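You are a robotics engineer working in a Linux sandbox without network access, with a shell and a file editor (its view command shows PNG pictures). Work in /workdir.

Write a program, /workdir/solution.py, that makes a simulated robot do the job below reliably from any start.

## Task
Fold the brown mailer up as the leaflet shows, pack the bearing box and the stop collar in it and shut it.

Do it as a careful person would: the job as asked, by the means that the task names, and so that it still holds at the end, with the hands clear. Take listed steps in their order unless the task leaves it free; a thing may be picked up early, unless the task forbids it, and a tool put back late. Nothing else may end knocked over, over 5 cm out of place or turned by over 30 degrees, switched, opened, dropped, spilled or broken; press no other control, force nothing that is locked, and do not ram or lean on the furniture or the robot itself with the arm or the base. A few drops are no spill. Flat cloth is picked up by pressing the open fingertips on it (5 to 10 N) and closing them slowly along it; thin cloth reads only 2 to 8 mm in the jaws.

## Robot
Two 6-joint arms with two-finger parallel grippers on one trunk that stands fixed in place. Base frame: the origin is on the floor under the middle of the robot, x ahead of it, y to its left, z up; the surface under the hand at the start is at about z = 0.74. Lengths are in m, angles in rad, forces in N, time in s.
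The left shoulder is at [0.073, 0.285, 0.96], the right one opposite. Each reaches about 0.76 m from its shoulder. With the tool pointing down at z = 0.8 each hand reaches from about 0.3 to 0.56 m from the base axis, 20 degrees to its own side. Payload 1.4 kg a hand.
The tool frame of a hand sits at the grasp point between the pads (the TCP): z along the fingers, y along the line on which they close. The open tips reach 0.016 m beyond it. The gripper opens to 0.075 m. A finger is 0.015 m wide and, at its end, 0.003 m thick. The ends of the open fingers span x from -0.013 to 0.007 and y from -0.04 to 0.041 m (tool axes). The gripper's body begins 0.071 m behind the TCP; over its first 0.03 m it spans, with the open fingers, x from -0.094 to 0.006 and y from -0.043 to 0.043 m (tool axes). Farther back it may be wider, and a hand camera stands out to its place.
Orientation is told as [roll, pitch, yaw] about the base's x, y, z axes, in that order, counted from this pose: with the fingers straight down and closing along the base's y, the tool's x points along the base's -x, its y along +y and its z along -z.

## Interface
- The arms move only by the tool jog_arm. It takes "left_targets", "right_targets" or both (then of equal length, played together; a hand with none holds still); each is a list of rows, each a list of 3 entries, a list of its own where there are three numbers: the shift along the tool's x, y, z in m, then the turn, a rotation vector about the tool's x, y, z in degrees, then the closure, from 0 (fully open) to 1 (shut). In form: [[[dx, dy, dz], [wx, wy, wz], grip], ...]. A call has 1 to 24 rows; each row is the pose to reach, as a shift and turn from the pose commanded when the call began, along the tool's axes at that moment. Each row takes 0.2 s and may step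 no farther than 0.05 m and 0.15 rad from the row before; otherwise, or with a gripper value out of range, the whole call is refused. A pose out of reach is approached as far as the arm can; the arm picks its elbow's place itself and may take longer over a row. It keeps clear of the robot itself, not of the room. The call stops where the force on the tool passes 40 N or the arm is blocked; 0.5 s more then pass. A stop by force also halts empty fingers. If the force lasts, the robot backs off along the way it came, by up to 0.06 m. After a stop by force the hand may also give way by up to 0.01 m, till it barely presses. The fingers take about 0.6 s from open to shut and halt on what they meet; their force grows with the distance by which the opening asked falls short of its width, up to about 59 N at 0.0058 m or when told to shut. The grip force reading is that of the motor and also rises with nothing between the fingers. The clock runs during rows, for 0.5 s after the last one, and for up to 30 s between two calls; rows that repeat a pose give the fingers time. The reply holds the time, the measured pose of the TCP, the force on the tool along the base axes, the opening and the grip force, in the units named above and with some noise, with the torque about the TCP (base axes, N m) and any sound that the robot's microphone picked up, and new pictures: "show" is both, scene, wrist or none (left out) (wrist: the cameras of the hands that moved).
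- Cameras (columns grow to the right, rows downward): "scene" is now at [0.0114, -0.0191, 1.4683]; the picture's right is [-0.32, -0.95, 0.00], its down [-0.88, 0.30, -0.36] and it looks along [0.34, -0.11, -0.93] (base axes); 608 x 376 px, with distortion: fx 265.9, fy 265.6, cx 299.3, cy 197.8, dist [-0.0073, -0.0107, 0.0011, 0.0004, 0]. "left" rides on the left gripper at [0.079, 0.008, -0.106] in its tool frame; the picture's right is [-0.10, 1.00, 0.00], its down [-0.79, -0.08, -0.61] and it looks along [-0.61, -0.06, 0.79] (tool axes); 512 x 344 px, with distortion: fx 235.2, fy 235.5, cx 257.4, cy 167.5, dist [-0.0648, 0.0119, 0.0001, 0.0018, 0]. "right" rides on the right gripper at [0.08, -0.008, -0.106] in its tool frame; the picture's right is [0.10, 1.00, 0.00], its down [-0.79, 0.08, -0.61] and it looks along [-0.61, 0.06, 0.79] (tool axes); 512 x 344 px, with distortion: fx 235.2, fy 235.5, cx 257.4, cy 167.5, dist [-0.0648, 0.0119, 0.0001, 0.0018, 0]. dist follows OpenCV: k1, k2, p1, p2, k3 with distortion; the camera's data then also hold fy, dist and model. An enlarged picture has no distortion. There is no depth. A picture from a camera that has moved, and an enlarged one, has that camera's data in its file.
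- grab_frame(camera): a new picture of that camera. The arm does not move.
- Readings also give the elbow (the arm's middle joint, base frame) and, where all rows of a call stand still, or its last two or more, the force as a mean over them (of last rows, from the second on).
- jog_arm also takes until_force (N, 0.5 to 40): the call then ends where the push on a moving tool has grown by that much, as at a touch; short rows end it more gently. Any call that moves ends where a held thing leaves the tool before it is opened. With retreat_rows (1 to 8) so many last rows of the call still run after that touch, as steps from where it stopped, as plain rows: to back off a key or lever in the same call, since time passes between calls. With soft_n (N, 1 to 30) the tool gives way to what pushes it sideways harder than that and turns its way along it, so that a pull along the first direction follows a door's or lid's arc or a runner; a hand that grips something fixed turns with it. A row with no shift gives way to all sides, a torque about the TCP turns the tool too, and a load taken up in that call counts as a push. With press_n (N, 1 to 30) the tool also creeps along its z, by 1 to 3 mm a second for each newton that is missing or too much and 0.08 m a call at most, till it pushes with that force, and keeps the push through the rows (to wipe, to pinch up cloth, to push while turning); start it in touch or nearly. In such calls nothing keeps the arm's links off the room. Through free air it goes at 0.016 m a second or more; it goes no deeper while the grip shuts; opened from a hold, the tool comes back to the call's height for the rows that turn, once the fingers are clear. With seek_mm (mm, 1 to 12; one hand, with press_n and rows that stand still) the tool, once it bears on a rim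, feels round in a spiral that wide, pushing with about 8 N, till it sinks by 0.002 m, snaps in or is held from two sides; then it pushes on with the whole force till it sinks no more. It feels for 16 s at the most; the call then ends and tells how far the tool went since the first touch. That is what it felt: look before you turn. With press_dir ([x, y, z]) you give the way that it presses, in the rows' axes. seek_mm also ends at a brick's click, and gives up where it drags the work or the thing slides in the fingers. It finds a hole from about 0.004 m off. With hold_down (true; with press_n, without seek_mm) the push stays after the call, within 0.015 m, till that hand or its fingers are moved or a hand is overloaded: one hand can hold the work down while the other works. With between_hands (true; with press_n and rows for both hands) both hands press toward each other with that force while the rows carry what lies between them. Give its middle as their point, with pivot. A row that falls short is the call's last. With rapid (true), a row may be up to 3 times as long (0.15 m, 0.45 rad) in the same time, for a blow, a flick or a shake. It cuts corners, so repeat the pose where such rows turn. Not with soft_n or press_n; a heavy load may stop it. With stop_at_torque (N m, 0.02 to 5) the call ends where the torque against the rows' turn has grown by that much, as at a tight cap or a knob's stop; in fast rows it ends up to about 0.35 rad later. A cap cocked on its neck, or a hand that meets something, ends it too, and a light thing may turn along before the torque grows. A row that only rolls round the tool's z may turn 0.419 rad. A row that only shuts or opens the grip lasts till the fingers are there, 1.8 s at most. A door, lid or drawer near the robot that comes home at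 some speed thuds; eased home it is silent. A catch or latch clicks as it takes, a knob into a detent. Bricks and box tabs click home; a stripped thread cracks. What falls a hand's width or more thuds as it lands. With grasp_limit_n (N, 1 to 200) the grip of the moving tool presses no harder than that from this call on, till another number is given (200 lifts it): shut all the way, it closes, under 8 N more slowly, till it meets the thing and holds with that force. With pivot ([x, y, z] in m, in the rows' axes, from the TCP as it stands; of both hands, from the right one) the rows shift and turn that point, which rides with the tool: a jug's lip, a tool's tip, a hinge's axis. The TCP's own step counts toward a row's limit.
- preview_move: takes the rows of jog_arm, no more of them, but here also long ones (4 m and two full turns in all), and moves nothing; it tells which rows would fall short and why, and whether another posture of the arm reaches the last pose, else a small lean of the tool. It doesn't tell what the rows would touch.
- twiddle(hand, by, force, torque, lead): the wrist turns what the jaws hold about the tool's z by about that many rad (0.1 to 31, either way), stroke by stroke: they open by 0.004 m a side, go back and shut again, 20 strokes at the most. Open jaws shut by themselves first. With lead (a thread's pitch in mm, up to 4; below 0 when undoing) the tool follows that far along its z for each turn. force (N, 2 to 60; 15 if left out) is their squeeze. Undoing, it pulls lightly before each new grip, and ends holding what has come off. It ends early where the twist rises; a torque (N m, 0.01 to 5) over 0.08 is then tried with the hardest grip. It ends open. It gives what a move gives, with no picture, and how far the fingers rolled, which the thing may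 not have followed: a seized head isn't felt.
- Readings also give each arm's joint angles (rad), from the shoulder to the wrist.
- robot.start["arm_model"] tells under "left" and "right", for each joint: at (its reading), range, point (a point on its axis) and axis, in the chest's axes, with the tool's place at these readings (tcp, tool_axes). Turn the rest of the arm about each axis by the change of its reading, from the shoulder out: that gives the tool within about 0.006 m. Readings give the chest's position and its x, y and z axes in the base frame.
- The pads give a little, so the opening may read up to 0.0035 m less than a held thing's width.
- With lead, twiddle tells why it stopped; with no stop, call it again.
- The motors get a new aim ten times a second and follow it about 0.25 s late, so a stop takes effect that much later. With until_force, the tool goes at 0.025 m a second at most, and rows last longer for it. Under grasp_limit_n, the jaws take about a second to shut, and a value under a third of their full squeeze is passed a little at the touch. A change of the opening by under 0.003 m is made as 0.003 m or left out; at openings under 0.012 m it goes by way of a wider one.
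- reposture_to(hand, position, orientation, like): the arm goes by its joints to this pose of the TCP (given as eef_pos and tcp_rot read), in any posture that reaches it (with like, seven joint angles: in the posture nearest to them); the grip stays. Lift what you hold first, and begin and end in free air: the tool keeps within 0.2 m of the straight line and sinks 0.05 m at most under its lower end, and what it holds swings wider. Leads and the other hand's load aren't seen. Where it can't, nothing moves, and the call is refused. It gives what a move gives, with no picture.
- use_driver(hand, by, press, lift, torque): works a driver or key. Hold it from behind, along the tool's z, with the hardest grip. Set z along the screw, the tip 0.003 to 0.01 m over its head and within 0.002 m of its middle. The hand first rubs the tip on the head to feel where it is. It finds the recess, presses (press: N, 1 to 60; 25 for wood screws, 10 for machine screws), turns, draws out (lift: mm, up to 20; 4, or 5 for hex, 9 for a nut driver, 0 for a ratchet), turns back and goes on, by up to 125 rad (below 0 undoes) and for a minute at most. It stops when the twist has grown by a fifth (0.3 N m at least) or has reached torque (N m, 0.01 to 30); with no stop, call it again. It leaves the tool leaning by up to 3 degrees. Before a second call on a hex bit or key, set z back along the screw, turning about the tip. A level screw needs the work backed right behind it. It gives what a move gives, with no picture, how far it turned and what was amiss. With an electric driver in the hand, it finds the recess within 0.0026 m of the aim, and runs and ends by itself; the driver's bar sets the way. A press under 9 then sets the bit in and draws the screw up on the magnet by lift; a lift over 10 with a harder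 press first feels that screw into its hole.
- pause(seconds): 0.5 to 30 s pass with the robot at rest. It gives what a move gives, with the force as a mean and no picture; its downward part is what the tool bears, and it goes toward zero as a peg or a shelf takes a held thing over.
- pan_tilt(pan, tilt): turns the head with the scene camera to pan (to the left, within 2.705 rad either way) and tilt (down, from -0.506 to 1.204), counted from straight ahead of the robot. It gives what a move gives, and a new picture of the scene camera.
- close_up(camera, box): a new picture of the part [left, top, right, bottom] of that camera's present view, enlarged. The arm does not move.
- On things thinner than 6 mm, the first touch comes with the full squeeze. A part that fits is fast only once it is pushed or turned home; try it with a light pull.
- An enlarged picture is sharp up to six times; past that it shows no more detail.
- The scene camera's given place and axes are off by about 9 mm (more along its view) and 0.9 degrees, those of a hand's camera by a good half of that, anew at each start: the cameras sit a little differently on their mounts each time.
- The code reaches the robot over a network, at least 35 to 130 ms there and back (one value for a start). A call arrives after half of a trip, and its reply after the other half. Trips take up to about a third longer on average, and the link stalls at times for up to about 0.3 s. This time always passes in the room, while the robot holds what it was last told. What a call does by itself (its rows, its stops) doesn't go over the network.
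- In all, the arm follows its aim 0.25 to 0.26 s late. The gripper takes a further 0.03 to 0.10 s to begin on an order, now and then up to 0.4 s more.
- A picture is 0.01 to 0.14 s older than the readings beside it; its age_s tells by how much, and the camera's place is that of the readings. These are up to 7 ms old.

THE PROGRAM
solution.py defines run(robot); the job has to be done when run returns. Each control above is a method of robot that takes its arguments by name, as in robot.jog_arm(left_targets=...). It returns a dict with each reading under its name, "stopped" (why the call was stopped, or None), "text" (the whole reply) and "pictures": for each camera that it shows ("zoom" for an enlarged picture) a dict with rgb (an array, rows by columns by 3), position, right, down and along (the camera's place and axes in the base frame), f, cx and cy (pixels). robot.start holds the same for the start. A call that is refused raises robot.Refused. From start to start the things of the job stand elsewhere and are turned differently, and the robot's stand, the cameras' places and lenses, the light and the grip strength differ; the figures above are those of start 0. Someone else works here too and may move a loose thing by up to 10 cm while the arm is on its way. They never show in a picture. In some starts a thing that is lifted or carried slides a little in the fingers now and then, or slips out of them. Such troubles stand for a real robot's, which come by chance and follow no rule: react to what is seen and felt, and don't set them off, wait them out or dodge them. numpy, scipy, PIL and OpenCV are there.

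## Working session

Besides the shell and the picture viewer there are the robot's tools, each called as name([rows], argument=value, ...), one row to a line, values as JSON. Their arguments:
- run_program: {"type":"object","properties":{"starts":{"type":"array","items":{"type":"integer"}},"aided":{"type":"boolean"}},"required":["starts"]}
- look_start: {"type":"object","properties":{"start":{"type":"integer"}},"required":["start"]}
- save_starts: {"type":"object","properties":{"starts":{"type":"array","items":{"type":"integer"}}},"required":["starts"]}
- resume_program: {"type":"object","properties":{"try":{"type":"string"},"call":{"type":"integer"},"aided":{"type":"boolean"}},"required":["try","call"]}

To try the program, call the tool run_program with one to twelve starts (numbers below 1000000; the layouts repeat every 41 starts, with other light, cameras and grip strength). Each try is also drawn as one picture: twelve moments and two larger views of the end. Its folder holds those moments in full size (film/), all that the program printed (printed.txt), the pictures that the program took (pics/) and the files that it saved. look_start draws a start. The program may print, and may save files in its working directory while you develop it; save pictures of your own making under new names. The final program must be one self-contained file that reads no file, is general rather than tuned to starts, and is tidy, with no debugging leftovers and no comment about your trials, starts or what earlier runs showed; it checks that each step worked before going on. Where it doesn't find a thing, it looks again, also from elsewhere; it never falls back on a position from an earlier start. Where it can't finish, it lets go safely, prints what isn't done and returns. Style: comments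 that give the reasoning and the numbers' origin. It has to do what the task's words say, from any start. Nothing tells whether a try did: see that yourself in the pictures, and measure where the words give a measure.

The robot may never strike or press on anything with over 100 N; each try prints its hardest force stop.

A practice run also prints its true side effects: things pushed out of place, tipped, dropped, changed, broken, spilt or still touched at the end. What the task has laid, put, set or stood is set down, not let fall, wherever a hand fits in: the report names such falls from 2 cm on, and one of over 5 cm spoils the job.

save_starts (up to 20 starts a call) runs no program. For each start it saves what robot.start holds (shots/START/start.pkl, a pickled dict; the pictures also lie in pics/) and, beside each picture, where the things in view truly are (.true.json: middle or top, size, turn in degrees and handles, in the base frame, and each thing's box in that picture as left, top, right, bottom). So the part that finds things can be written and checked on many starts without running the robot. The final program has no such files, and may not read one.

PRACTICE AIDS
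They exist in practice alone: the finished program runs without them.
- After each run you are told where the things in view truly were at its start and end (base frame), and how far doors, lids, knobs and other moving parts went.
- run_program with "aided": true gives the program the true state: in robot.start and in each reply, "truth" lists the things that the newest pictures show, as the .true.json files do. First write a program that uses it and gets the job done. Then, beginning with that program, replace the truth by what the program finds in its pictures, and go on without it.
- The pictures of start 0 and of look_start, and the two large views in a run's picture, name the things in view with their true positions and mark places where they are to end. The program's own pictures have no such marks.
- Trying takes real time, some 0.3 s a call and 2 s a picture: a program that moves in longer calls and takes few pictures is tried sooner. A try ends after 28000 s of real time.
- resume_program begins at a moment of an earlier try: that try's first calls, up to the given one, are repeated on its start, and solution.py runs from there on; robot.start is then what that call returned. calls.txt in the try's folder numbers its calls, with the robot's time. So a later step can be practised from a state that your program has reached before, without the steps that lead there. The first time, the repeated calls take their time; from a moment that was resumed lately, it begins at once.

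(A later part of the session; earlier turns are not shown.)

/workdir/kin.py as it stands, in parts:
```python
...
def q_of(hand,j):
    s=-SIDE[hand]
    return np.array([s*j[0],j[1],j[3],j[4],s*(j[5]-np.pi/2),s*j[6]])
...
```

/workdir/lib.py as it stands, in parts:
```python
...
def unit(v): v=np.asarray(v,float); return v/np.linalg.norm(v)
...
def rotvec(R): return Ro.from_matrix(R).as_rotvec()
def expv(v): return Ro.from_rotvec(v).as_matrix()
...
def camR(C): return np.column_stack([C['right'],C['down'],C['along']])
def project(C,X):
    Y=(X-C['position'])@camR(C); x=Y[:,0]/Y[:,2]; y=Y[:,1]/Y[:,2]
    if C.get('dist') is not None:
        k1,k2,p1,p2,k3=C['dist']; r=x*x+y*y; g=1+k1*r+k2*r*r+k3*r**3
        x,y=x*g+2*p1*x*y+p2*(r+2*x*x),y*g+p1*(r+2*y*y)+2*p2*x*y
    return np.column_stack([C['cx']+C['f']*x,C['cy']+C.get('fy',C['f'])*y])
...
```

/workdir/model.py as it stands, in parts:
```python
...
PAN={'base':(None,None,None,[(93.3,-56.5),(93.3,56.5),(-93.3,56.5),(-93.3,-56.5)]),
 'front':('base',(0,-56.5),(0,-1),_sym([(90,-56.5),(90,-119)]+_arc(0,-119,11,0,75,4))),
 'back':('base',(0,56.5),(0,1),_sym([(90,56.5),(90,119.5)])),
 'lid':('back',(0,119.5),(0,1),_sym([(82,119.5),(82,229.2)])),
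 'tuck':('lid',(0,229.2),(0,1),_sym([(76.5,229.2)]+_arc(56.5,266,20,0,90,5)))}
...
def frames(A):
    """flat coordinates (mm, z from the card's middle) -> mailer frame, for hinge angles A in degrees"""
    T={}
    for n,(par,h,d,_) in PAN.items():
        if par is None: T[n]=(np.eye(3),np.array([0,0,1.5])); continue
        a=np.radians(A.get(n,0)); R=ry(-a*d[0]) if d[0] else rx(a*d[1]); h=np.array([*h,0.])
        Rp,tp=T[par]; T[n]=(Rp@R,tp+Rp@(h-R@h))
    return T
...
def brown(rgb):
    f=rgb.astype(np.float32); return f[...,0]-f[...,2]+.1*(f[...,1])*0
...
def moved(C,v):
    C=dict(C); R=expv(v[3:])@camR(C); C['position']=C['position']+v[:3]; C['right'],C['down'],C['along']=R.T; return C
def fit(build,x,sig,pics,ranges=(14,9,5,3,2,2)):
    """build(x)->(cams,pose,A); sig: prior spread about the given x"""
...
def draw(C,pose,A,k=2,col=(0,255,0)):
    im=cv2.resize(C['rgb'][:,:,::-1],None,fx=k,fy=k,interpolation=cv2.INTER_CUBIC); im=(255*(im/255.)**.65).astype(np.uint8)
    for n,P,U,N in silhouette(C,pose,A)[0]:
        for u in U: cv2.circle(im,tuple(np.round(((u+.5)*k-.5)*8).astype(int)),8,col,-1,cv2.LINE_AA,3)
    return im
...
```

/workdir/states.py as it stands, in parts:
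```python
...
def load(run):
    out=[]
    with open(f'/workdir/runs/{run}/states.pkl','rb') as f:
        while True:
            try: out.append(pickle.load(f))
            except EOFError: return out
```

```bash
cd /workdir && cat > t_cal.py <<'E'
from model import *
import sys
for run in sys.argv[1:]:
    O,M,D=pickle.load(open(f'runs/{run}/cal.pkl','rb')); pose=np.array([O[0],O[1],np.arctan2(M[1,0],M[0,0])]); out=[]; ims=[]
    for h,C,d in D:
        best=None
        for v0 in [np.zeros(6)]+[np.r_[0,0,0,camR(C)@np.array(a)] for a in ([.06,0,0],[-.06,0,0],[0,.06,0],[0,-.06,0])]:
            v,i=fit(lambda v:([moved(C,v)],pose,{}),v0,[.02]*3+[.08]*3,[C],(20,14,9,5,3,2,2,2))
            if best is None or i['n']>best[1]['n']: best=(v,i)
            if i['n']>.75*i['tot']: break
        v,i=best; Ct=moved(C,v); ims.append(draw(Ct,pose,{}))
        if d:
            p,R=d['pose']; dR=expv(v[3:]); tip=Ct['position']+dR@(p-C['position'])
            print(h[0],np.round(q_of(h,d['j']),2),'cam',np.round(v[:3]*1000,1),'rot',np.round(np.degrees(v[3:]),1),'tcp',np.round((tip-p)*1000,1),i['n'],i['tot'],round(i['rms'],2),np.round(i['sd'][:3]*1000,1))
        else: print(h,v,i['n'],i['tot'],i['rms'])
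        out.append((h,C,d,v,i['H'],i['n'],i['tot']))
    pickle.dump((pose,out),open(f'runs/{run}/cal2.pkl','wb'))
    cv2.imwrite('v/a.png',np.vstack([np.hstack(ims[1:3]),np.hstack(ims[20:22])]))
E
python3 t_cal.py 016_start9 016_start17
```

```text
scene [ 0.0033  0.0066 -0.007   0.012  -0.0137 -0.0056] 226 226 0.26748116916505316
l [-0.36  0.39  1.94  0.91  0.15  1.34] cam [-2.7  3.2  2.5] rot [-0.8  0.1  2.1] tcp [0.4 0.9 3.8] 145 229 0.47 [0.3 0.3 0.6]
l [-0.41  0.73  1.51  1.    0.16  0.19] cam [1.5 0.1 3. ] rot [-0.2 -0.2  1.9] tcp [3.9 1.3 3.4] 104 197 0.4 [0.7 0.4 0.4]
l [-0.82  0.51  1.49  1.3  -0.23  0.1 ] cam [-3.3 -3.3 -1.8] rot [-0.3 -0.7  1.7] tcp [-0.8 -2.6 -1. ] 119 225 0.49 [1.2 1.2 0.8]
l [-0.61  0.92  1.15  1.36  0.15 -0.02] cam [ 3.9 -2.   0.8] rot [ 0.4 -0.   1.8] tcp [ 5.3 -0.4  0.6] 92 201 0.48 [1.4 0.7 0.3]
l [-0.44  0.27  1.96  1.09  0.14  0.97] cam [-1.3 -0.8  2.4] rot [-0.5 -0.2  1.8] tcp [ 1.6 -2.   3.1] 167 232 0.41 [0.4 0.4 0.7]
l [-0.41  0.44  1.71  1.4   0.07  0.43] cam [ 0.2 -7.9  3.6] rot [ 0.7 -0.7  1.9] tcp [ 3.5 -6.2  3. ] 50 194 0.46 [2.9 6.1 2.1]
l [-0.46  0.55  1.71  0.9   0.07  0.4 ] cam [-0.7  0.5  2.9] rot [-0.4  0.1  1.9] tcp [1.5 1.1 3.4] 116 215 0.42 [0.6 0.4 0.4]
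l [-0.78  0.61  1.8   1.04 -0.15  0.86] cam [-0.4  1.4 -0.3] rot [-0.6 -0.   2.2] tcp [ 1.2 -0.9  0.1] 67 103 0.37 [0.9 0.5 0.4]
l [-0.44  0.57  1.91  0.95  0.08  0.11] cam [ 2.7 -2.1  1.6] rot [-0.1 -0.4  1.7] tcp [ 4.7 -1.4  1.9] 111 174 0.36 [0.6 0.4 0.6]
l [-0.55  0.4   2.25  0.08  0.34 -1.67] cam [ 6.6 10.3  3.5] rot [0.1 1.4 1.2] tcp [ 3.5 11.8  2.1] 100 177 0.35 [0.4 0.8 0.4]
l [-0.76  0.81  1.48  1.03 -0.13  0.59] cam [0.2 0.1 0.8] rot [-0.2 -0.1  1.9] tcp [ 2.2 -0.   0.9] 69 185 0.4 [0.8 0.6 0.3]
l [-0.43  0.29  2.14  0.6   0.15  0.4 ] cam [-1.3 -0.2  3.2] rot [-0.5  0.2  1.5] tcp [0.5 0.4 3.6] 112 235 0.44 [0.5 0.3 0.4]
l [-0.47  0.89  1.46  1.34 -0.03  0.88] cam [0.6 0.7 0.2] rot [-0.3 -0.4  2.4] tcp [ 3.3 -1.6  0.1] 48 121 0.42 [1.3 1.8 0.9]
l [-0.65  0.62  1.69  1.14 -0.14 -0.17] cam [ 0.9 -3.8 -0.2] rot [ 0.  -0.9  2. ] tcp [ 3.1 -2.   0.6] 105 162 0.38 [0.8 0.6 0.6]
l [-0.96  0.26  1.91  1.03 -0.23  0.49] cam [-3.9 -1.7 -1.8] rot [-0.1 -0.2  1.8] tcp [-1.5 -1.2 -1.6] 134 211 0.42 [0.5 0.9 0.7]
l [-0.71  0.7   1.63  1.1  -0.2   0.47] cam [-0.9 -2.8  0.6] rot [-0.1 -0.5  1.8] tcp [ 1.4 -2.5  0.8] 119 156 0.49 [0.3 0.5 0.4]
l [-0.88  0.81  1.12  1.39 -0.35  0.53] cam [-0.5 -2.1 -1.2] rot [-0.2 -0.   1.8] tcp [ 0.8 -1.9 -1. ] 115 208 0.44 [0.9 1.2 0.5]
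l [-0.65  1.    1.07  1.1   0.23 -1.75] cam [8.2 6.8 1.2] rot [0.4 1.  1.6] tcp [4.7 8.3 1.1] 86 190 0.46 [0.5 0.5 0.2]
r [ 0.66  0.81  1.23  1.05 -0.23  1.71] cam [10.3 -4.5 -2.2] rot [-0.5  3.4 -0.9] tcp [ 2.4 -6.  -3.7] 121 186 0.52 [0.6 0.8 0.3]
r [ 0.42  0.73  1.68  1.11 -0.66 -0.41] cam [ 6.4 -4.5  2.5] rot [-0.6  2.9 -1. ] tcp [ 4.1 -5.3  1.4] 127 178 0.32 [0.5 0.2 0.3]
r [ 0.59  0.56  1.78  1.09 -0.04 -0.67] cam [ 4.2 -7.3 -1. ] rot [-1.   2.  -1.9] tcp [ 2.2 -8.8 -1.6] 60 138 0.37 [0.8 2.3 1.1]
r [ 0.67  0.56  1.58  1.36 -0.39 -0.02] cam [13.6 -5.5  4.5] rot [-1.2  3.7 -1.7] tcp [ 7.9 -7.9  3.3] 85 175 0.3 [1.9 0.9 0.9]
r [ 0.76  0.4   1.62  1.24  0.09 -0.8 ] cam [ 5.1 -5.4 -0.9] rot [-2.1  2.1 -1.8] tcp [ 2.6 -9.3 -2.7] 168 238 0.49 [0.6 0.8 0.6]
r [ 0.76  0.65  1.63  1.14  0.14 -0.42] cam [ 9.  -6.1  2. ] rot [-1.8  2.5 -1.8] tcp [  4.7 -10.4   0.4] 88 152 0.27 [0.7 0.9 0.5]
r [ 0.69  0.68  1.37  1.27 -0.5   0.47] cam [ 6.1 -3.9 -0.1] rot [-1.2  2.4 -0.8] tcp [ 1.8 -6.9 -2.3] 121 185 0.45 [1.  1.  0.7]
r [ 0.84  0.91  1.24  1.21 -0.3   0.04] cam [ -1.4 -21.9   2.9] rot [-1.8  0.  -1.6] tcp [  0.3 -26.    0.8] 27 112 0.42 [10.6  7.7  1.4]
r [ 0.68  0.74  1.71  1.07 -0.32  0.04] cam [ 9.7 -4.   3.7] rot [-1.6  3.  -1.5] tcp [ 4.6 -7.6  2. ] 63 120 0.29 [1.2 0.4 0.7]
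r [ 0.66  0.69  1.4   1.06  0.21 -0.89] cam [ 6.7 -7.8 -3.3] rot [-1.3  2.6 -1.2] tcp [  2.5 -10.7  -5. ] 133 241 0.44 [0.5 0.8 0.4]
r [ 0.53  0.53  2.    0.51 -0.35  1.23] cam [ 7.2 -2.8  1.2] rot [-0.5  3.4 -0.9] tcp [-0.  -4.7 -1.9] 106 177 0.49 [0.4 0.6 0.3]
r [ 0.55  1.    0.95  1.34  0.   -0.94] cam [ 6.6 -9.6 -2.6] rot [-1.   2.6 -1.4] tcp [  3.4 -11.1  -3.1] 127 223 0.47 [0.4 0.4 0.3]
r [ 0.59  0.43  1.78  0.9   0.03 -0.73] cam [ 3.5 -8.5 -2.7] rot [-1.1  2.6 -1.3] tcp [  0.4 -11.   -4.9] 160 239 0.48 [0.5 0.3 0.4]
r [ 0.36  0.98  1.31  1.32 -0.42 -0.36] cam [ 6.8 -4.5  2.6] rot [-0.4  3.  -1.4] tcp [ 3.1 -5.2  2.2] 106 186 0.35 [0.7 0.3 0.5]
r [ 0.63  0.35  2.06  0.75  0.17 -0.87] cam [ 4.1 -6.9 -3.2] rot [-1.5  2.1 -1.6] tcp [  1.5 -10.3  -5.1] 86 207 0.37 [0.9 1.  0.7]
r [ 0.55  0.31  2.4   0.05 -0.33  1.64] cam [ 7.9 -3.3 -2.1] rot [-0.4  3.3 -0.4] tcp [ 1.1 -4.4 -5.5] 97 179 0.45 [0.4 0.9 0.6]
r [ 0.56  0.96  1.44  1.31 -0.6  -0.27] cam [-10.7 -17.6  16.3] rot [ 1.4 -3.9 -3.2] tcp [  1.  -14.2  17.2] 52 137 0.43 [1.2 0.9 2. ]
r [ 0.7   0.76  1.27  1.35 -0.22 -0.42] cam [ 5.4 -6.   0.3] rot [-1.8  2.3 -1.4] tcp [ 2.9 -9.4 -1.8] 110 186 0.43 [0.4 0.5 0.5]
scene [ 0.0006  0.0069 -0.0175 -0.0036  0.0047 -0.0066] 223 227 0.26615429246514494
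l [-0.45  0.72  1.42  1.08  0.17  1.25] cam [ 10.2 -13.    0.7] rot [ 2.1 -1.  -2.7] tcp [ 7.7 -7.8 -3.2] 135 220 0.47 [0.3 0.3 0.5]
l [-0.74  1.01  1.08  1.1   0.61 -0.52] cam [ 3.9  0.1 -9.7] rot [ 2.6 -2.5 -2.1] tcp [  6.    4.1 -11.7] 57 103 0.36 [1.5 3.  3. ]
l [-0.87  1.01  1.04  1.13 -0.05 -0.06] cam [11.3 -1.5 -3. ] rot [ 2.3 -1.4 -2.4] tcp [11.6  0.9 -4. ] 82 182 0.39 [0.4 0.9 0.5]
l [-0.52  0.62  1.44  1.24  0.14  0.9 ] cam [12.1 -9.3 -0.8] rot [ 2.1 -1.1 -2.5] tcp [10.4 -4.7 -4.2] 162 233 0.39 [0.4 0.4 0.6]
l [-0.52  0.94  1.03  1.18  0.08  0.35] cam [12.8 -1.7 -0.1] rot [ 2.2 -0.2 -2.3] tcp [10.4  0.8 -2.7] 112 229 0.37 [0.6 0.3 0.4]
l [-0.77  0.98  1.12  1.35 -0.15  0.87] cam [ 10.5 -14.   -2. ] rot [ 1.9 -0.7 -2.9] tcp [10.1 -8.5 -3.6] 63 97 0.33 [1.3 0.6 0.5]
l [-0.5   0.89  1.32  1.2   0.1   0.04] cam [12.   0.6 -4. ] rot [ 1.7 -0.4 -2.8] tcp [10.8  2.7 -5. ] 104 164 0.39 [0.7 0.4 0.7]
l [-0.75  0.73  1.73  0.16  0.26 -1.22] cam [  3.1   9.3 -13.1] rot [ 2.3 -1.7 -1.7] tcp [  4.8  10.  -11.5] 68 146 0.3 [0.4 1.5 0.5]
l [-0.66  0.53  1.89  0.58  0.27 -1.24] cam [ -1.7   7.  -10.4] rot [ 2.1 -1.5 -2.1] tcp [ 1.4  8.9 -8.5] 97 207 0.38 [0.5 1.  0.6]
l [-0.39  0.53  2.05  0.34  0.51 -0.54] cam [ 4.9  5.5 -8.7] rot [ 2.2 -1.1 -2. ] tcp [ 4.7  6.3 -9.4] 120 226 0.38 [0.6 0.9 0.9]
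l [-0.94  0.84  1.3   0.85 -0.09 -0.4 ] cam [ 9.1  4.6 -3.9] rot [ 2.3 -1.6 -2.5] tcp [ 9.3  4.9 -3.9] 104 179 0.48 [0.3 0.8 0.4]
l [-0.6   0.69  1.76  0.27  0.32 -1.71] cam [ -4.4   3.6 -12.7] rot [ 2.3 -1.4 -1.5] tcp [ -1.3   6.6 -10.8] 90 167 0.27 [0.4 0.8 0.4]
l [-0.74  0.52  1.59  0.74  0.32 -1.46] cam [ -1.3   6.2 -11.8] rot [ 2.3 -1.5 -1.9] tcp [  1.5   8.5 -10.2] 124 227 0.43 [0.7 1.  0.8]
l [-0.56  0.68  1.58  0.94  0.61 -0.64] cam [  3.4   5.5 -12.6] rot [ 1.4 -1.7 -2.4] tcp [  4.5   6.7 -12.8] 90 187 0.41 [1.5 1.5 0.7]
l [-0.51  0.6   1.67  0.75  0.15  0.31] cam [10.6 -2.2 -0.4] rot [ 2.6 -0.9 -2.2] tcp [ 8.9  0.1 -3.4] 96 227 0.31 [0.5 0.3 0.5]
l [-0.75  0.62  1.51  1.05  0.13 -0.44] cam [ 7.8  3.5 -6.2] rot [ 2.1 -1.5 -2.3] tcp [ 9.1  5.  -6. ] 109 230 0.43 [0.7 0.9 0.8]
l [-0.83  0.57  1.9   0.04 -0.01 -1.74] cam [ -2.    6.8 -16.3] rot [ 2.5 -1.9 -1.2] tcp [  1.1   8.6 -12.5] 118 184 0.32 [0.3 0.7 0.4]
l [-0.91  0.61  1.4   1.17 -0.24  0.55] cam [  9.5 -10.7   0.2] rot [ 2.7 -1.5 -2.1] tcp [10.5 -5.8 -2.1] 151 211 0.42 [0.5 0.8 0.7]
r [ 0.36  0.83  1.24  1.04  0.08 -0.94] cam [-3.4  8.5 -3.1] rot [ 0.3 -2.5  1.8] tcp [-1.   9.6 -1.9] 142 208 0.47 [0.4 0.3 0.3]
r [ 0.56  0.66  1.5   1.26 -0.03 -0.51] cam [ -3.3   7.  -11.5] rot [ 1.6 -2.7  1.9] tcp [ 0.2 10.5 -9.5] 94 178 0.39 [0.5 0.6 0.5]
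r [ 0.4   0.67  1.37  1.08 -0.37  1.68] cam [-16.9   1.5  -6.1] rot [ 0.6 -4.7  1.7] tcp [-5.5  3.5 -4.8] 120 200 0.43 [0.9 1.2 0.5]
r [ 0.6   0.7   1.37  1.02 -0.36  0.63] cam [ -6.6   2.5 -10.8] rot [ 1.3 -3.5  1.5] tcp [-1.2  6.7 -6. ] 112 177 0.4 [0.7 1.2 0.8]
r [ 0.48  0.39  1.66  0.99  0.21 -0.91] cam [-3.9  9.8 -2.9] rot [ 0.3 -2.3  1.8] tcp [-1.2 11.2 -1.4] 176 231 0.43 [0.7 0.5 0.5]
r [ 0.42  0.43  1.93  0.82  0.25 -0.78] cam [-5.6  7.4 -6.8] rot [ 0.5 -2.7  1.6] tcp [-1.3  9.3 -4.9] 75 214 0.3 [0.6 1.9 0.8]
r [ 0.44  0.96  0.96  1.22 -0.23  1.5 ] cam [-11.7   1.7  -6.8] rot [ 0.7 -4.2  1.7] tcp [-1.7  4.4 -4.6] 100 185 0.38 [0.5 0.9 0.3]
r [ 0.2   0.94  1.29  1.42 -0.57 -0.65] cam [ -4.3   4.3 -13.7] rot [ 1.2 -4.1  1.9] tcp [ -2.2   6.  -11.4] 113 161 0.35 [0.5 0.2 0.3]
r [ 0.68  0.34  2.36 -0.16 -0.08  1.45] cam [-8.2  0.5 -4. ] rot [ 0.9 -4.   1.1] tcp [-2.5  3.9  3.5] 148 205 0.39 [0.3 0.9 0.4]
r [ 0.34  0.67  1.58  1.17  0.03 -0.91] cam [-2.3  6.  -7. ] rot [ 1.1 -2.7  1.9] tcp [ 1.1  8.  -6.2] 94 204 0.42 [0.5 0.4 0.4]
r [ 0.49  0.46  1.53  1.23  0.12 -1.07] cam [-5.6 10.9 -3. ] rot [ 0.4 -2.6  1.4] tcp [-1.9 11.5 -2.9] 156 231 0.48 [0.6 0.8 0.6]
r [ 0.51  0.71  1.53  1.15  0.21 -0.66] cam [-3.2  5.6 -7.5] rot [ 1.3 -2.3  1.4] tcp [ 0.9  8.6 -6.1] 96 205 0.35 [0.5 0.8 0.4]
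r [ 0.56  0.29  2.5  -0.34 -0.21  1.74] cam [-10.5   0.3  -2.3] rot [ 0.5 -4.3  0.8] tcp [-3.4  2.3  4.7] 114 190 0.33 [0.3 0.9 0.6]
r [ 0.55  0.78  1.48  0.99 -0.05  0.22] cam [ -5.9   4.3 -11.9] rot [ 1.4 -3.5  1.9] tcp [-0.1  9.2 -7.3] 82 190 0.45 [0.4 0.6 0.4]
r [ 0.62  0.98  1.12  1.32 -0.24 -0.18] cam [ -4.9   2.4 -12.1] rot [ 1.9 -3.1  1.7] tcp [-0.7  6.6 -9.1] 61 117 0.17 [1.6 1.1 2.2]
r [ 0.42  0.84  1.52  1.22 -0.23 -0.2 ] cam [ -3.5   4.6 -12.2] rot [ 1.1 -2.5  1.8] tcp [  0.1   7.  -10.9] 59 121 0.46 [0.6 1.6 0.5]
r [ 0.72  0.5   1.67  1.06  0.27 -0.21] cam [-4.3  7.4 -9.8] rot [ 1.5 -2.4  1.5] tcp [-0.8 11.7 -6.5] 147 210 0.38 [0.5 0.6 0.7]
r [ 0.44  0.79  1.22  1.1   0.22 -1.11] cam [-4.5  9.7 -2. ] rot [-0.  -2.2  1.5] tcp [-1.5  9.9 -1.6] 144 232 0.45 [0.5 0.6 0.3]
```

View /workdir/v/a.png

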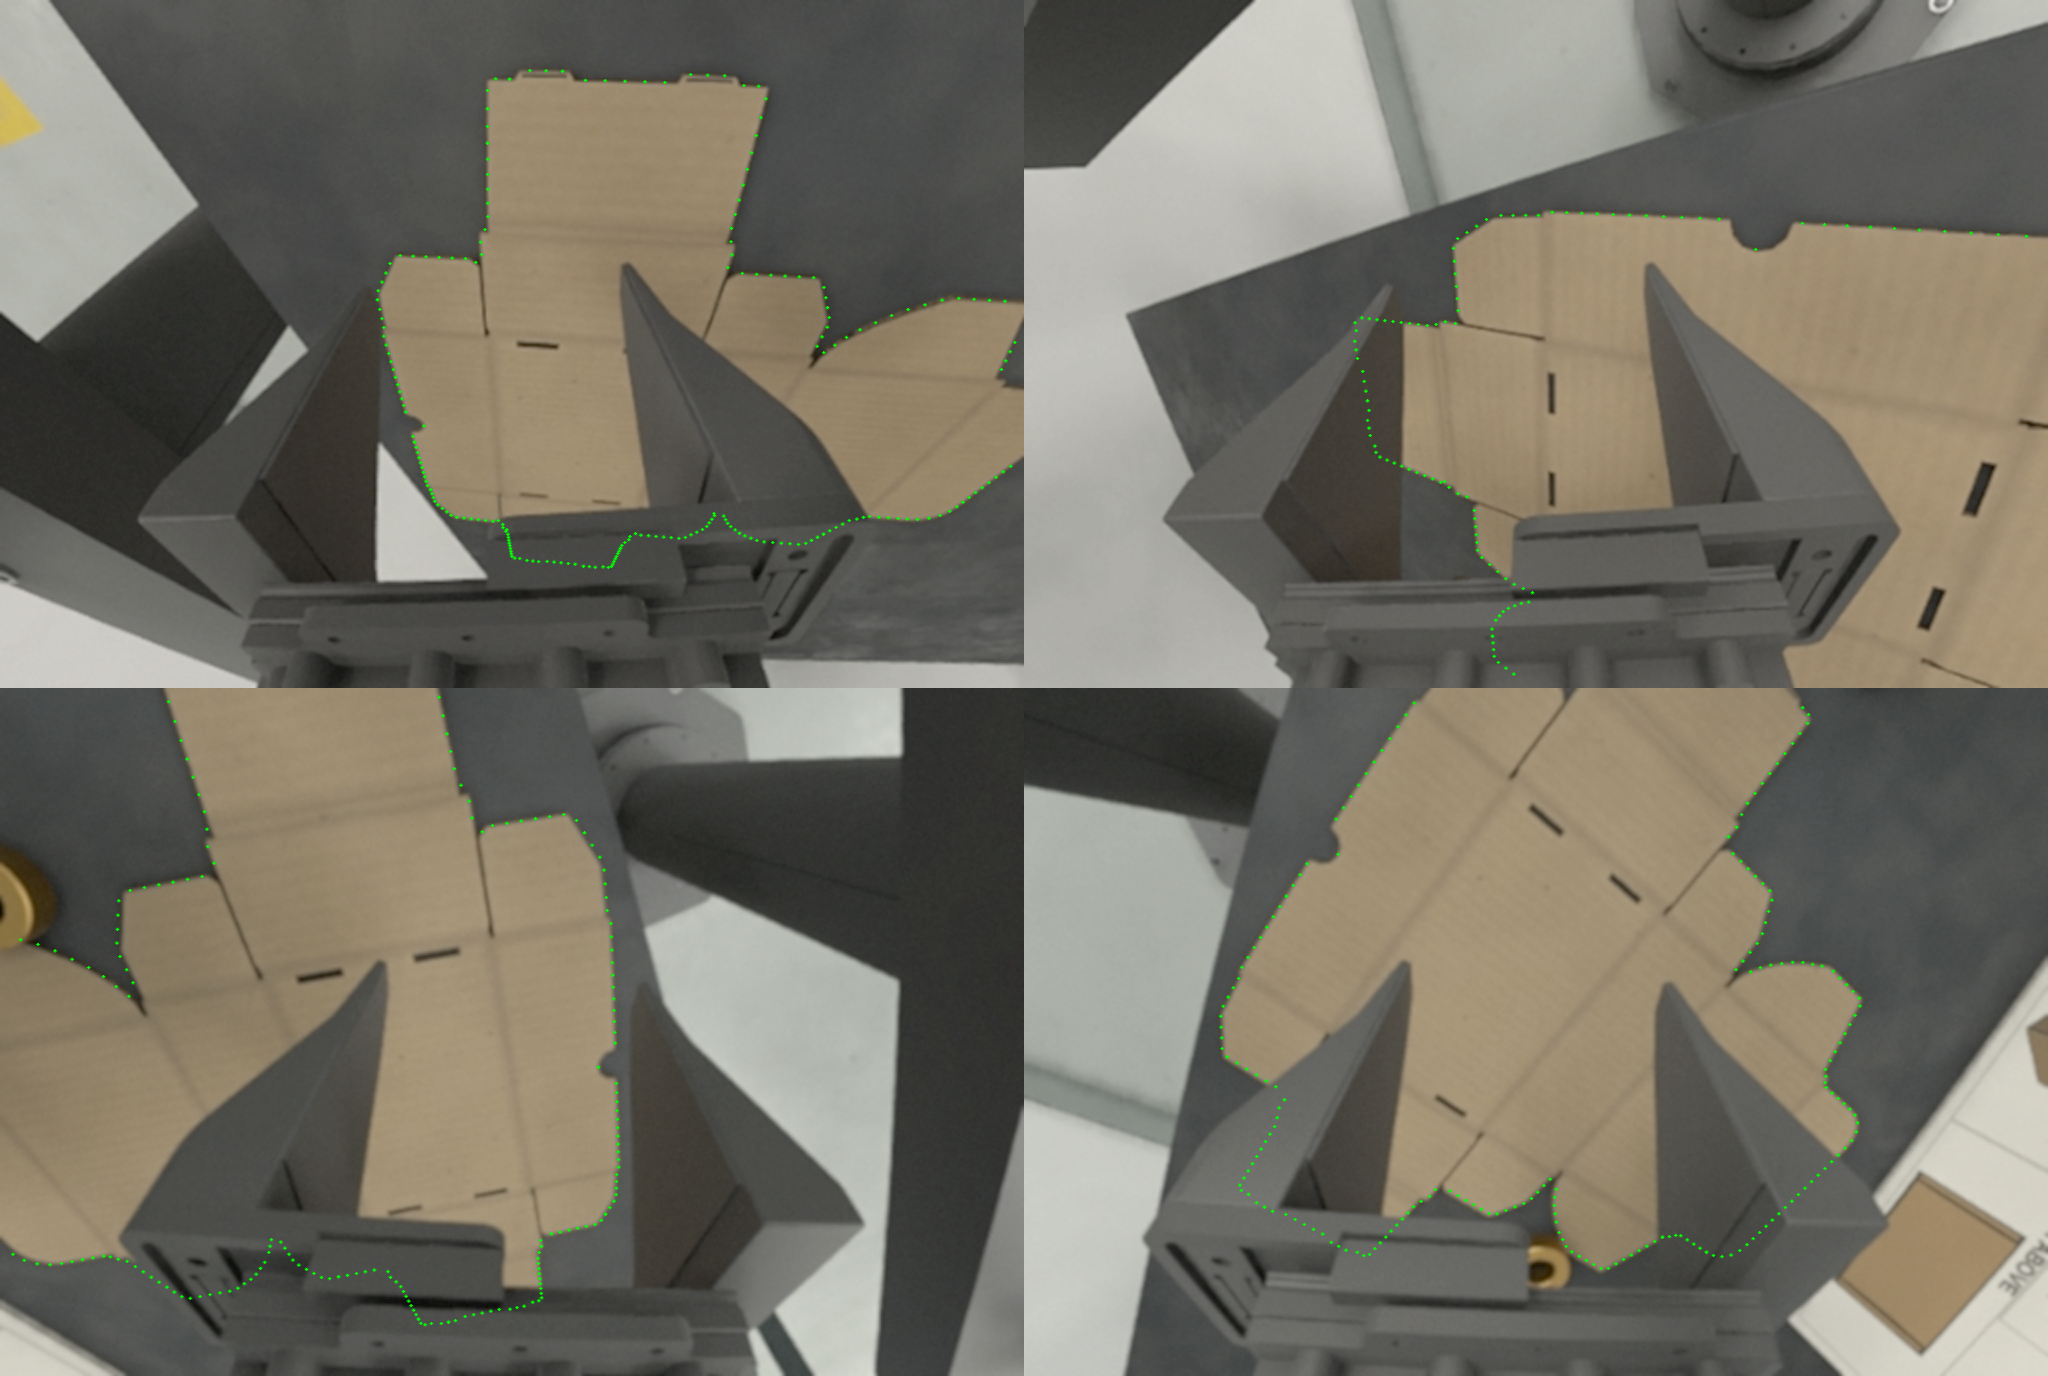

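```bash
cd /workdir && cat > t_cal2.py <<'E'
from model import *
from scipy.optimize import least_squares
import sys
def grav(h,q):
    p,R,P,A=fk(h,q,True)
    ms=[(1.4,(P[1]+P[2])/2,2),(1.0,(P[2]+P[3])/2,3),(.45,(P[3]+P[4])/2,4),(.4,P[4],5),(.7,p+R@[-.03,0,-.09],6)]
    return np.array([sum(A[j]@np.cross(c-P[j],[0,0,-9.8*m]) for m,c,k in ms if k>j) for j in range(6)])
for run in sys.argv[1:]:
    pose,D=pickle.load(open(f'runs/{run}/cal2.pkl','rb'))
    for h in SIDE:
        E=[(C,q_of(h,d['j']),v,H,d) for hh,C,d,v,H,n,tot in D if hh==h and n>65]
        for name,use in (('off',[]),('+flex',[12,13,14,15,16]),('+base',list(range(17,23))),('+both',list(range(12,23))),('+lash',list(range(23,25))),('+link',list(range(25,31)))):
            idx=list(range(12))+use; sig=np.r_[[.03]*6,[.003]*3,[.006]*3,[.005,.005,.03,.03,.03],[.005]*3,[.01]*3,[.01]*2,[.002]*6]
            def pred(x,C,q):
                p,R=fk(h,q); g=grav(h,q); dq=x[:6]+np.r_[0,x[12:17]]*g+np.r_[0,0,0,0,x[23:25]]*np.tanh(g/.03); p2,R2,P,A=fk(h,q+dq,True)
                for k,i in ((25,1),(26,2),(27,3)): p2=p2+x[k]*unit(P[i+1]-P[i])
                B=expv(x[20:23]); s=np.array([.06,.3*SIDE[h],.96]); p2=s+x[17:20]+B@(p2-s); R2=B@R2
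                c=R.T@(C['position']-p)+x[6:9]; pc=p2+R2@c; dR=R2@expv(x[9:12])@R.T
                return np.r_[pc-C['position'],rotvec(dR)]
            def full(z): x=np.zeros(31); x[idx]=z*sig[idx]; return x
            def res(z):
                return np.concatenate([np.linalg.cholesky(np.linalg.inv(np.linalg.inv(H)+np.diag([.0004**2]*3+[.001**2]*3))).T@(pred(full(z),C,q)-v) for C,q,v,H,d in E]+[z])
            r=least_squares(res,np.zeros(len(idx)),loss='soft_l1'); x=full(r.x); er=[]
            for C,q,v,H,d in E:
                w=pred(x,C,q); p,R=d['pose']; l=p+R@[0,0,.016]-C['position']; er.append(np.r_[(w[:3]-v[:3]+np.cross(w[3:]-v[3:],l))*1000,np.degrees(w[3:]-v[3:])])
            print(run[4:],h[0],name,round(r.cost),np.round(np.std(er,0),2),'dq',np.round(np.degrees(x[:6]),1),'cam',np.round(x[6:9]*1000,1),np.round(np.degrees(x[9:12]),1),np.round(x[use],4))
E
python3 t_cal2.py 016_start9 016_start17 | tr -s ' '
```

```text
start9 l off 91 [1.3 0.85 0.98 0.19 0.25 0.17] dq [ 0.9 0.6 0.3 -0.6 0.7 -0.9] cam [-2.7 -1.7 -6.8] [-0.6 -0.3 -0. ] []
start9 l +flex 73 [1. 1. 0.96 0.2 0.22 0.15] dq [ 0.9 0. -0.5 -0.2 0.7 -0.9] cam [-2.6 -1.6 -4.6] [-0.5 -0.2 -0. ] [0.0005 0.0029 0.0102 0.0044 0.0548]
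start9 l +base 62 [0.93 0.7 0.59 0.15 0.23 0.15] dq [ 0.6 1. 0.2 -0.2 1.3 -1.1] cam [-2.1 -1.2 -8.4] [-0.4 -0.3 -0. ] [ 0.001 0.0009 -0.0048 0.0027 -0.0199 0.0011]
start9 l +both 50 [0.81 0.78 0.64 0.12 0.22 0.13] dq [ 0.6 0.9 -0.1 -0.1 1.2 -1.1] cam [-2.3 -1.1 -5.9] [-0.4 -0.2 -0. ] [ 0.0003 0.0013 0.0107 0.0143 0.005 0.0008 0.001 -0.0023 0.0002 -0.0201 0.0011]
start9 l +lash 87 [1.3 0.81 1. 0.18 0.23 0.16] dq [ 0.9 0.6 0.3 -0.6 0.7 -0.9] cam [-2.6 -1.7 -6.8] [-0.6 -0.4 0. ] [-0.0012 0.0041]
start9 l +link 87 [1.22 0.91 1. 0.19 0.24 0.17] dq [ 0.9 0.9 -0.1 -0.5 0.7 -0.9] cam [-2.5 -1.9 -5.6] [-0.6 -0.3 0. ] [-0.002 -0.0008 -0.003 0. 0. 0. ]
start9 r off 142 [1.83 1.76 1.73 0.17 0.31 0.25] dq [-1.5 2. -2.1 2.7 -1. -0.3] cam [ 1. -1.3 -1.1] [0.5 0.6 0. ] []
start9 r +flex 122 [1.44 1.76 1.18 0.16 0.36 0.25] dq [-1.4 4.1 -3.5 2. -1. -0.1] cam [ 2.2 -0.9 -4.3] [0.5 0.5 0. ] [-0.0031 0.0065 -0.0053 -0.0067 0.0261]
start9 r +base 67 [1.37 0.64 0.93 0.19 0.32 0.23] dq [-0.7 1.5 0.3 2.2 -1.7 0.4] cam [ 2.7 -0.5 -3. ] [0.3 0.5 0. ] [ 0.0104 0.001 -0.0064 0.0027 -0.0274 -0.0013]
start9 r +both 54 [1.29 0.63 0.95 0.19 0.36 0.18] dq [-0.7 1. 0.2 2.1 -1.7 0.4] cam [ 2.6 -0.8 -0.9] [0.2 0.7 0. ] [ 0.0005 0.0015 0.0097 0.0177 0.0386 0.0111 0.0013 -0.0042 0.0025 -0.0266 -0.0013]
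start9 r +lash 140 [1.81 1.79 1.76 0.16 0.31 0.24] dq [-1.5 2.1 -2.2 2.8 -1. -0.2] cam [ 1. -1.4 -1. ] [0.5 0.5 0. ] [0.0001 0.0043]
start9 r +link 120 [1.88 1.18 1.54 0.17 0.31 0.26] dq [-1.6 1.2 -0.9 2.5 -1. -0.3] cam [ 1.5 -1. 2.4] [0.5 0.5 0. ] [ 0.0035 0.0032 -0.0009 0. 0. 0. ]
start17 l off 116 [0.94 1.25 1.04 0.16 0.23 0.25] dq [-0.6 0.9 -0.6 0.3 -2.2 1.9] cam [-6.4 5.5 -0. ] [-0.2 0.1 -0. ] []
start17 l +flex 93 [1.03 1.12 1. 0.15 0.21 0.21] dq [-0.7 0.7 -1.5 0.4 -2.4 1.7] cam [-6.5 5.5 1.1] [-0. 0.1 -0. ] [ 0.0002 0.0029 0.0063 -0.0128 0.1079]
start17 l +base 60 [0.64 0.84 0.72 0.13 0.21 0.16] dq [-0.6 0.5 0.9 -0. -1.7 1.7] cam [-5.3 5.1 -2.6] [-0.1 0.2 -0. ] [ 0.0041 -0.0042 -0.0053 0.0011 -0.0199 -0.001 ]
start17 l +both 52 [0.64 0.85 0.67 0.13 0.18 0.16] dq [-0.6 0.6 0.7 0. -1.8 1.7] cam [-5.4 5.2 -0.8] [ 0.1 0.4 -0. ] [ 0.0003 -0.0003 0.009 0.0115 0.0299 0.0034 -0.0034 -0.0038 -0.0028 -0.0226 -0.0011]
start17 l +lash 95 [0.93 1.1 1.05 0.12 0.23 0.21] dq [-0.6 1. -0.7 0.4 -2.3 1.7] cam [-6.6 5.4 -0.4] [-0.1 0. -0. ] [-0.0051 0.0074]
start17 l +link 105 [0.82 1.2 0.99 0.16 0.22 0.26] dq [-0.6 0.9 -0.4 0. -2.2 2. ] cam [-6.2 4.9 4. ] [-0.2 0.1 -0. ] [-0. 0.0008 -0.0055 0. 0. 0. ]
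start17 r off 179 [2.12 2.1 1.57 0.38 0.32 0.2 ] dq [ 1.3 -1.6 3.3 -4.6 1.1 -0.4] cam [-1.6 1.4 1.1] [-0.7 -0.3 -0.1] []
start17 r +flex 151 [1.57 2.14 1.59 0.35 0.26 0.18] dq [ 1.3 -2.4 2.3 -4.3 1.1 -0.4] cam [-1.7 1.3 3. ] [-0.7 -0.4 -0. ] [ 0.0009 0.0038 0.0077 -0.0003 0.1211]
start17 r +base 82 [1.09 0.69 0.75 0.19 0.23 0.16] dq [ 0.3 0.6 0.1 -3.1 0.7 -1.4] cam [-3.4 -0.1 0.4] [-0.5 -0.1 -0. ] [-0.0135 0.0017 -0.0034 0.001 -0.0144 0.0006]
start17 r +both 61 [0.85 0.76 0.79 0.14 0.15 0.14] dq [ 0.3 -0. -0.1 -3.2 0.8 -1.4] cam [-3.2 -0.6 2.3] [-0.7 0.1 -0. ] [ 0.0009 0.0024 0.0107 0.0157 0.0034 -0.0126 0.0022 -0.0018 0.003 -0.0186 0.0006]
start17 r +lash 167 [2.11 2.16 1.55 0.42 0.3 0.18] dq [ 1.3 -1.5 3. -4.4 1.1 -0.4] cam [-0.8 1.5 1.5] [-0.7 -0.5 -0.1] [-0.0003 0.0071]
start17 r +link 136 [1.37 1.08 1.42 0.36 0.3 0.18] dq [ 1.3 -0.4 1.3 -4.1 1.1 -0.5] cam [-1.9 0.8 -1.7] [-0.7 -0.2 -0. ] [-0.0081 -0.0031 -0.0031 0. 0. 0. ]
```

```bash
cd /workdir
cat > t_fing.py <<'E'
from model import *
cal={('016_start9','left'):([-2.3,-1.1,-5.9],[-.4,-.2,0]),('016_start9','right'):([2.6,-.8,-.9],[.2,.7,0]),('016_start17','left'):([-5.4,5.2,-.8],[.1,.4,0]),('016_start17','right'):([-3.2,-.6,2.3],[-.7,.1,0])}
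rows=[]
for (run,h),(t,r) in cal.items():
    pose,D=pickle.load(open(f'runs/{run}/cal2.pkl','rb')); E=[(C,d) for hh,C,d,v,H,n,tot in D if hh==h]
    B=np.sort([brown(C['rgb']) for C,d in E],0)[-2]; C,d=E[0]; p,R=d['pose']
    c=R.T@(C['position']-p); Rc=R.T@camR(C); print(h,np.round(c*1000,1),np.round(Rc.T,3).tolist())
    Ct=dict(C); Ct['position']=c+np.array(t)/1000; Ct['right'],Ct['down'],Ct['along']=(expv(np.radians(r))@Rc).T; ims=[]
    for kind in('y+','y-','x'):
        a,z=np.meshgrid(np.arange(-60,60,.25) if kind=='x' else np.arange(-50,10,.25),np.arange(24,-40,-.25))
        P=np.column_stack([np.full(a.size,6.),a.ravel(),z.ravel()] if kind=='x' else [a.ravel(),np.full(a.size,37.5 if kind=='y+' else -37.5),z.ravel()])/1000
        U=project(Ct,P).astype(np.float32).reshape(*a.shape,2); im=cv2.cvtColor(np.clip(cv2.remap(B,U[...,0],U[...,1],cv2.INTER_CUBIC)*3+50,0,255).astype(np.uint8),8)
        im[(z%10==0)|(a%10==0)]//=np.array([2,1,2],np.uint8); im[(z==16)&(a%1==0)]=(0,0,255); im[((z==0)|(a==0))]=(255,0,0); ims.append(im)
    rows.append(np.hstack(ims))
cv2.imwrite('v/a.png',np.vstack(rows))
E
python3 t_fing.py; python3 - <<'E'
import sys; sys.path.insert(0,'/workdir')
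from model import *
for run in('016_start9','016_start17'):
    pose,D=pickle.load(open(f'/workdir/runs/{run}/cal2.pkl','rb'))
    for h in SIDE:
        E=[d for hh,C,d,v,H,n,tot in D if hh==h]
        e=np.array([np.r_[(d['pose'][0]-d['cmd'][0])*1000,np.degrees(q_of(h,d['j'])-ik(h,*d['cmd'])[0])] for d in E]); print(h,np.round(e.mean(0),2),np.round(e.std(0),2))
E
```

```text
left [  78.9    7.7 -106.6] [[-0.098, 0.995, -0.001], [-0.788, -0.078, -0.611], [-0.608, -0.059, 0.792]]
right [  79.9   -8.4 -106.8] [[0.098, 0.995, -0.001], [-0.788, 0.077, -0.611], [-0.608, 0.061, 0.791]]
left [  80.2    7.7 -107.2] [[-0.097, 0.995, -0.0], [-0.787, -0.077, -0.613], [-0.61, -0.059, 0.79]]
right [  79.5   -8.5 -106.5] [[0.098, 0.995, 0.0], [-0.788, 0.078, -0.611], [-0.608, 0.06, 0.792]]
left [ 0.12  0.04  0.1   0.03 -0.08  0.05 -0.06  0.04  0.07] [0.95 0.88 1.79 0.14 0.44 0.34 0.23 0.28 0.25]
right [-0.15 -0.16 -0.7   0.    0.11 -0.02  0.    0.07 -0.02] [0.99 0.71 1.64 0.14 0.46 0.34 0.28 0.28 0.25]
left [ 0.01  0.   -0.58 -0.    0.04  0.03 -0.05 -0.07 -0.02] [0.87 1.16 1.76 0.11 0.42 0.48 0.42 0.29 0.28]
right [ 0.25  0.45  0.11  0.04  0.01 -0.04  0.01  0.01  0.07] [1.13 1.45 1.75 0.14 0.4  0.41 0.32 0.29 0.23]
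```

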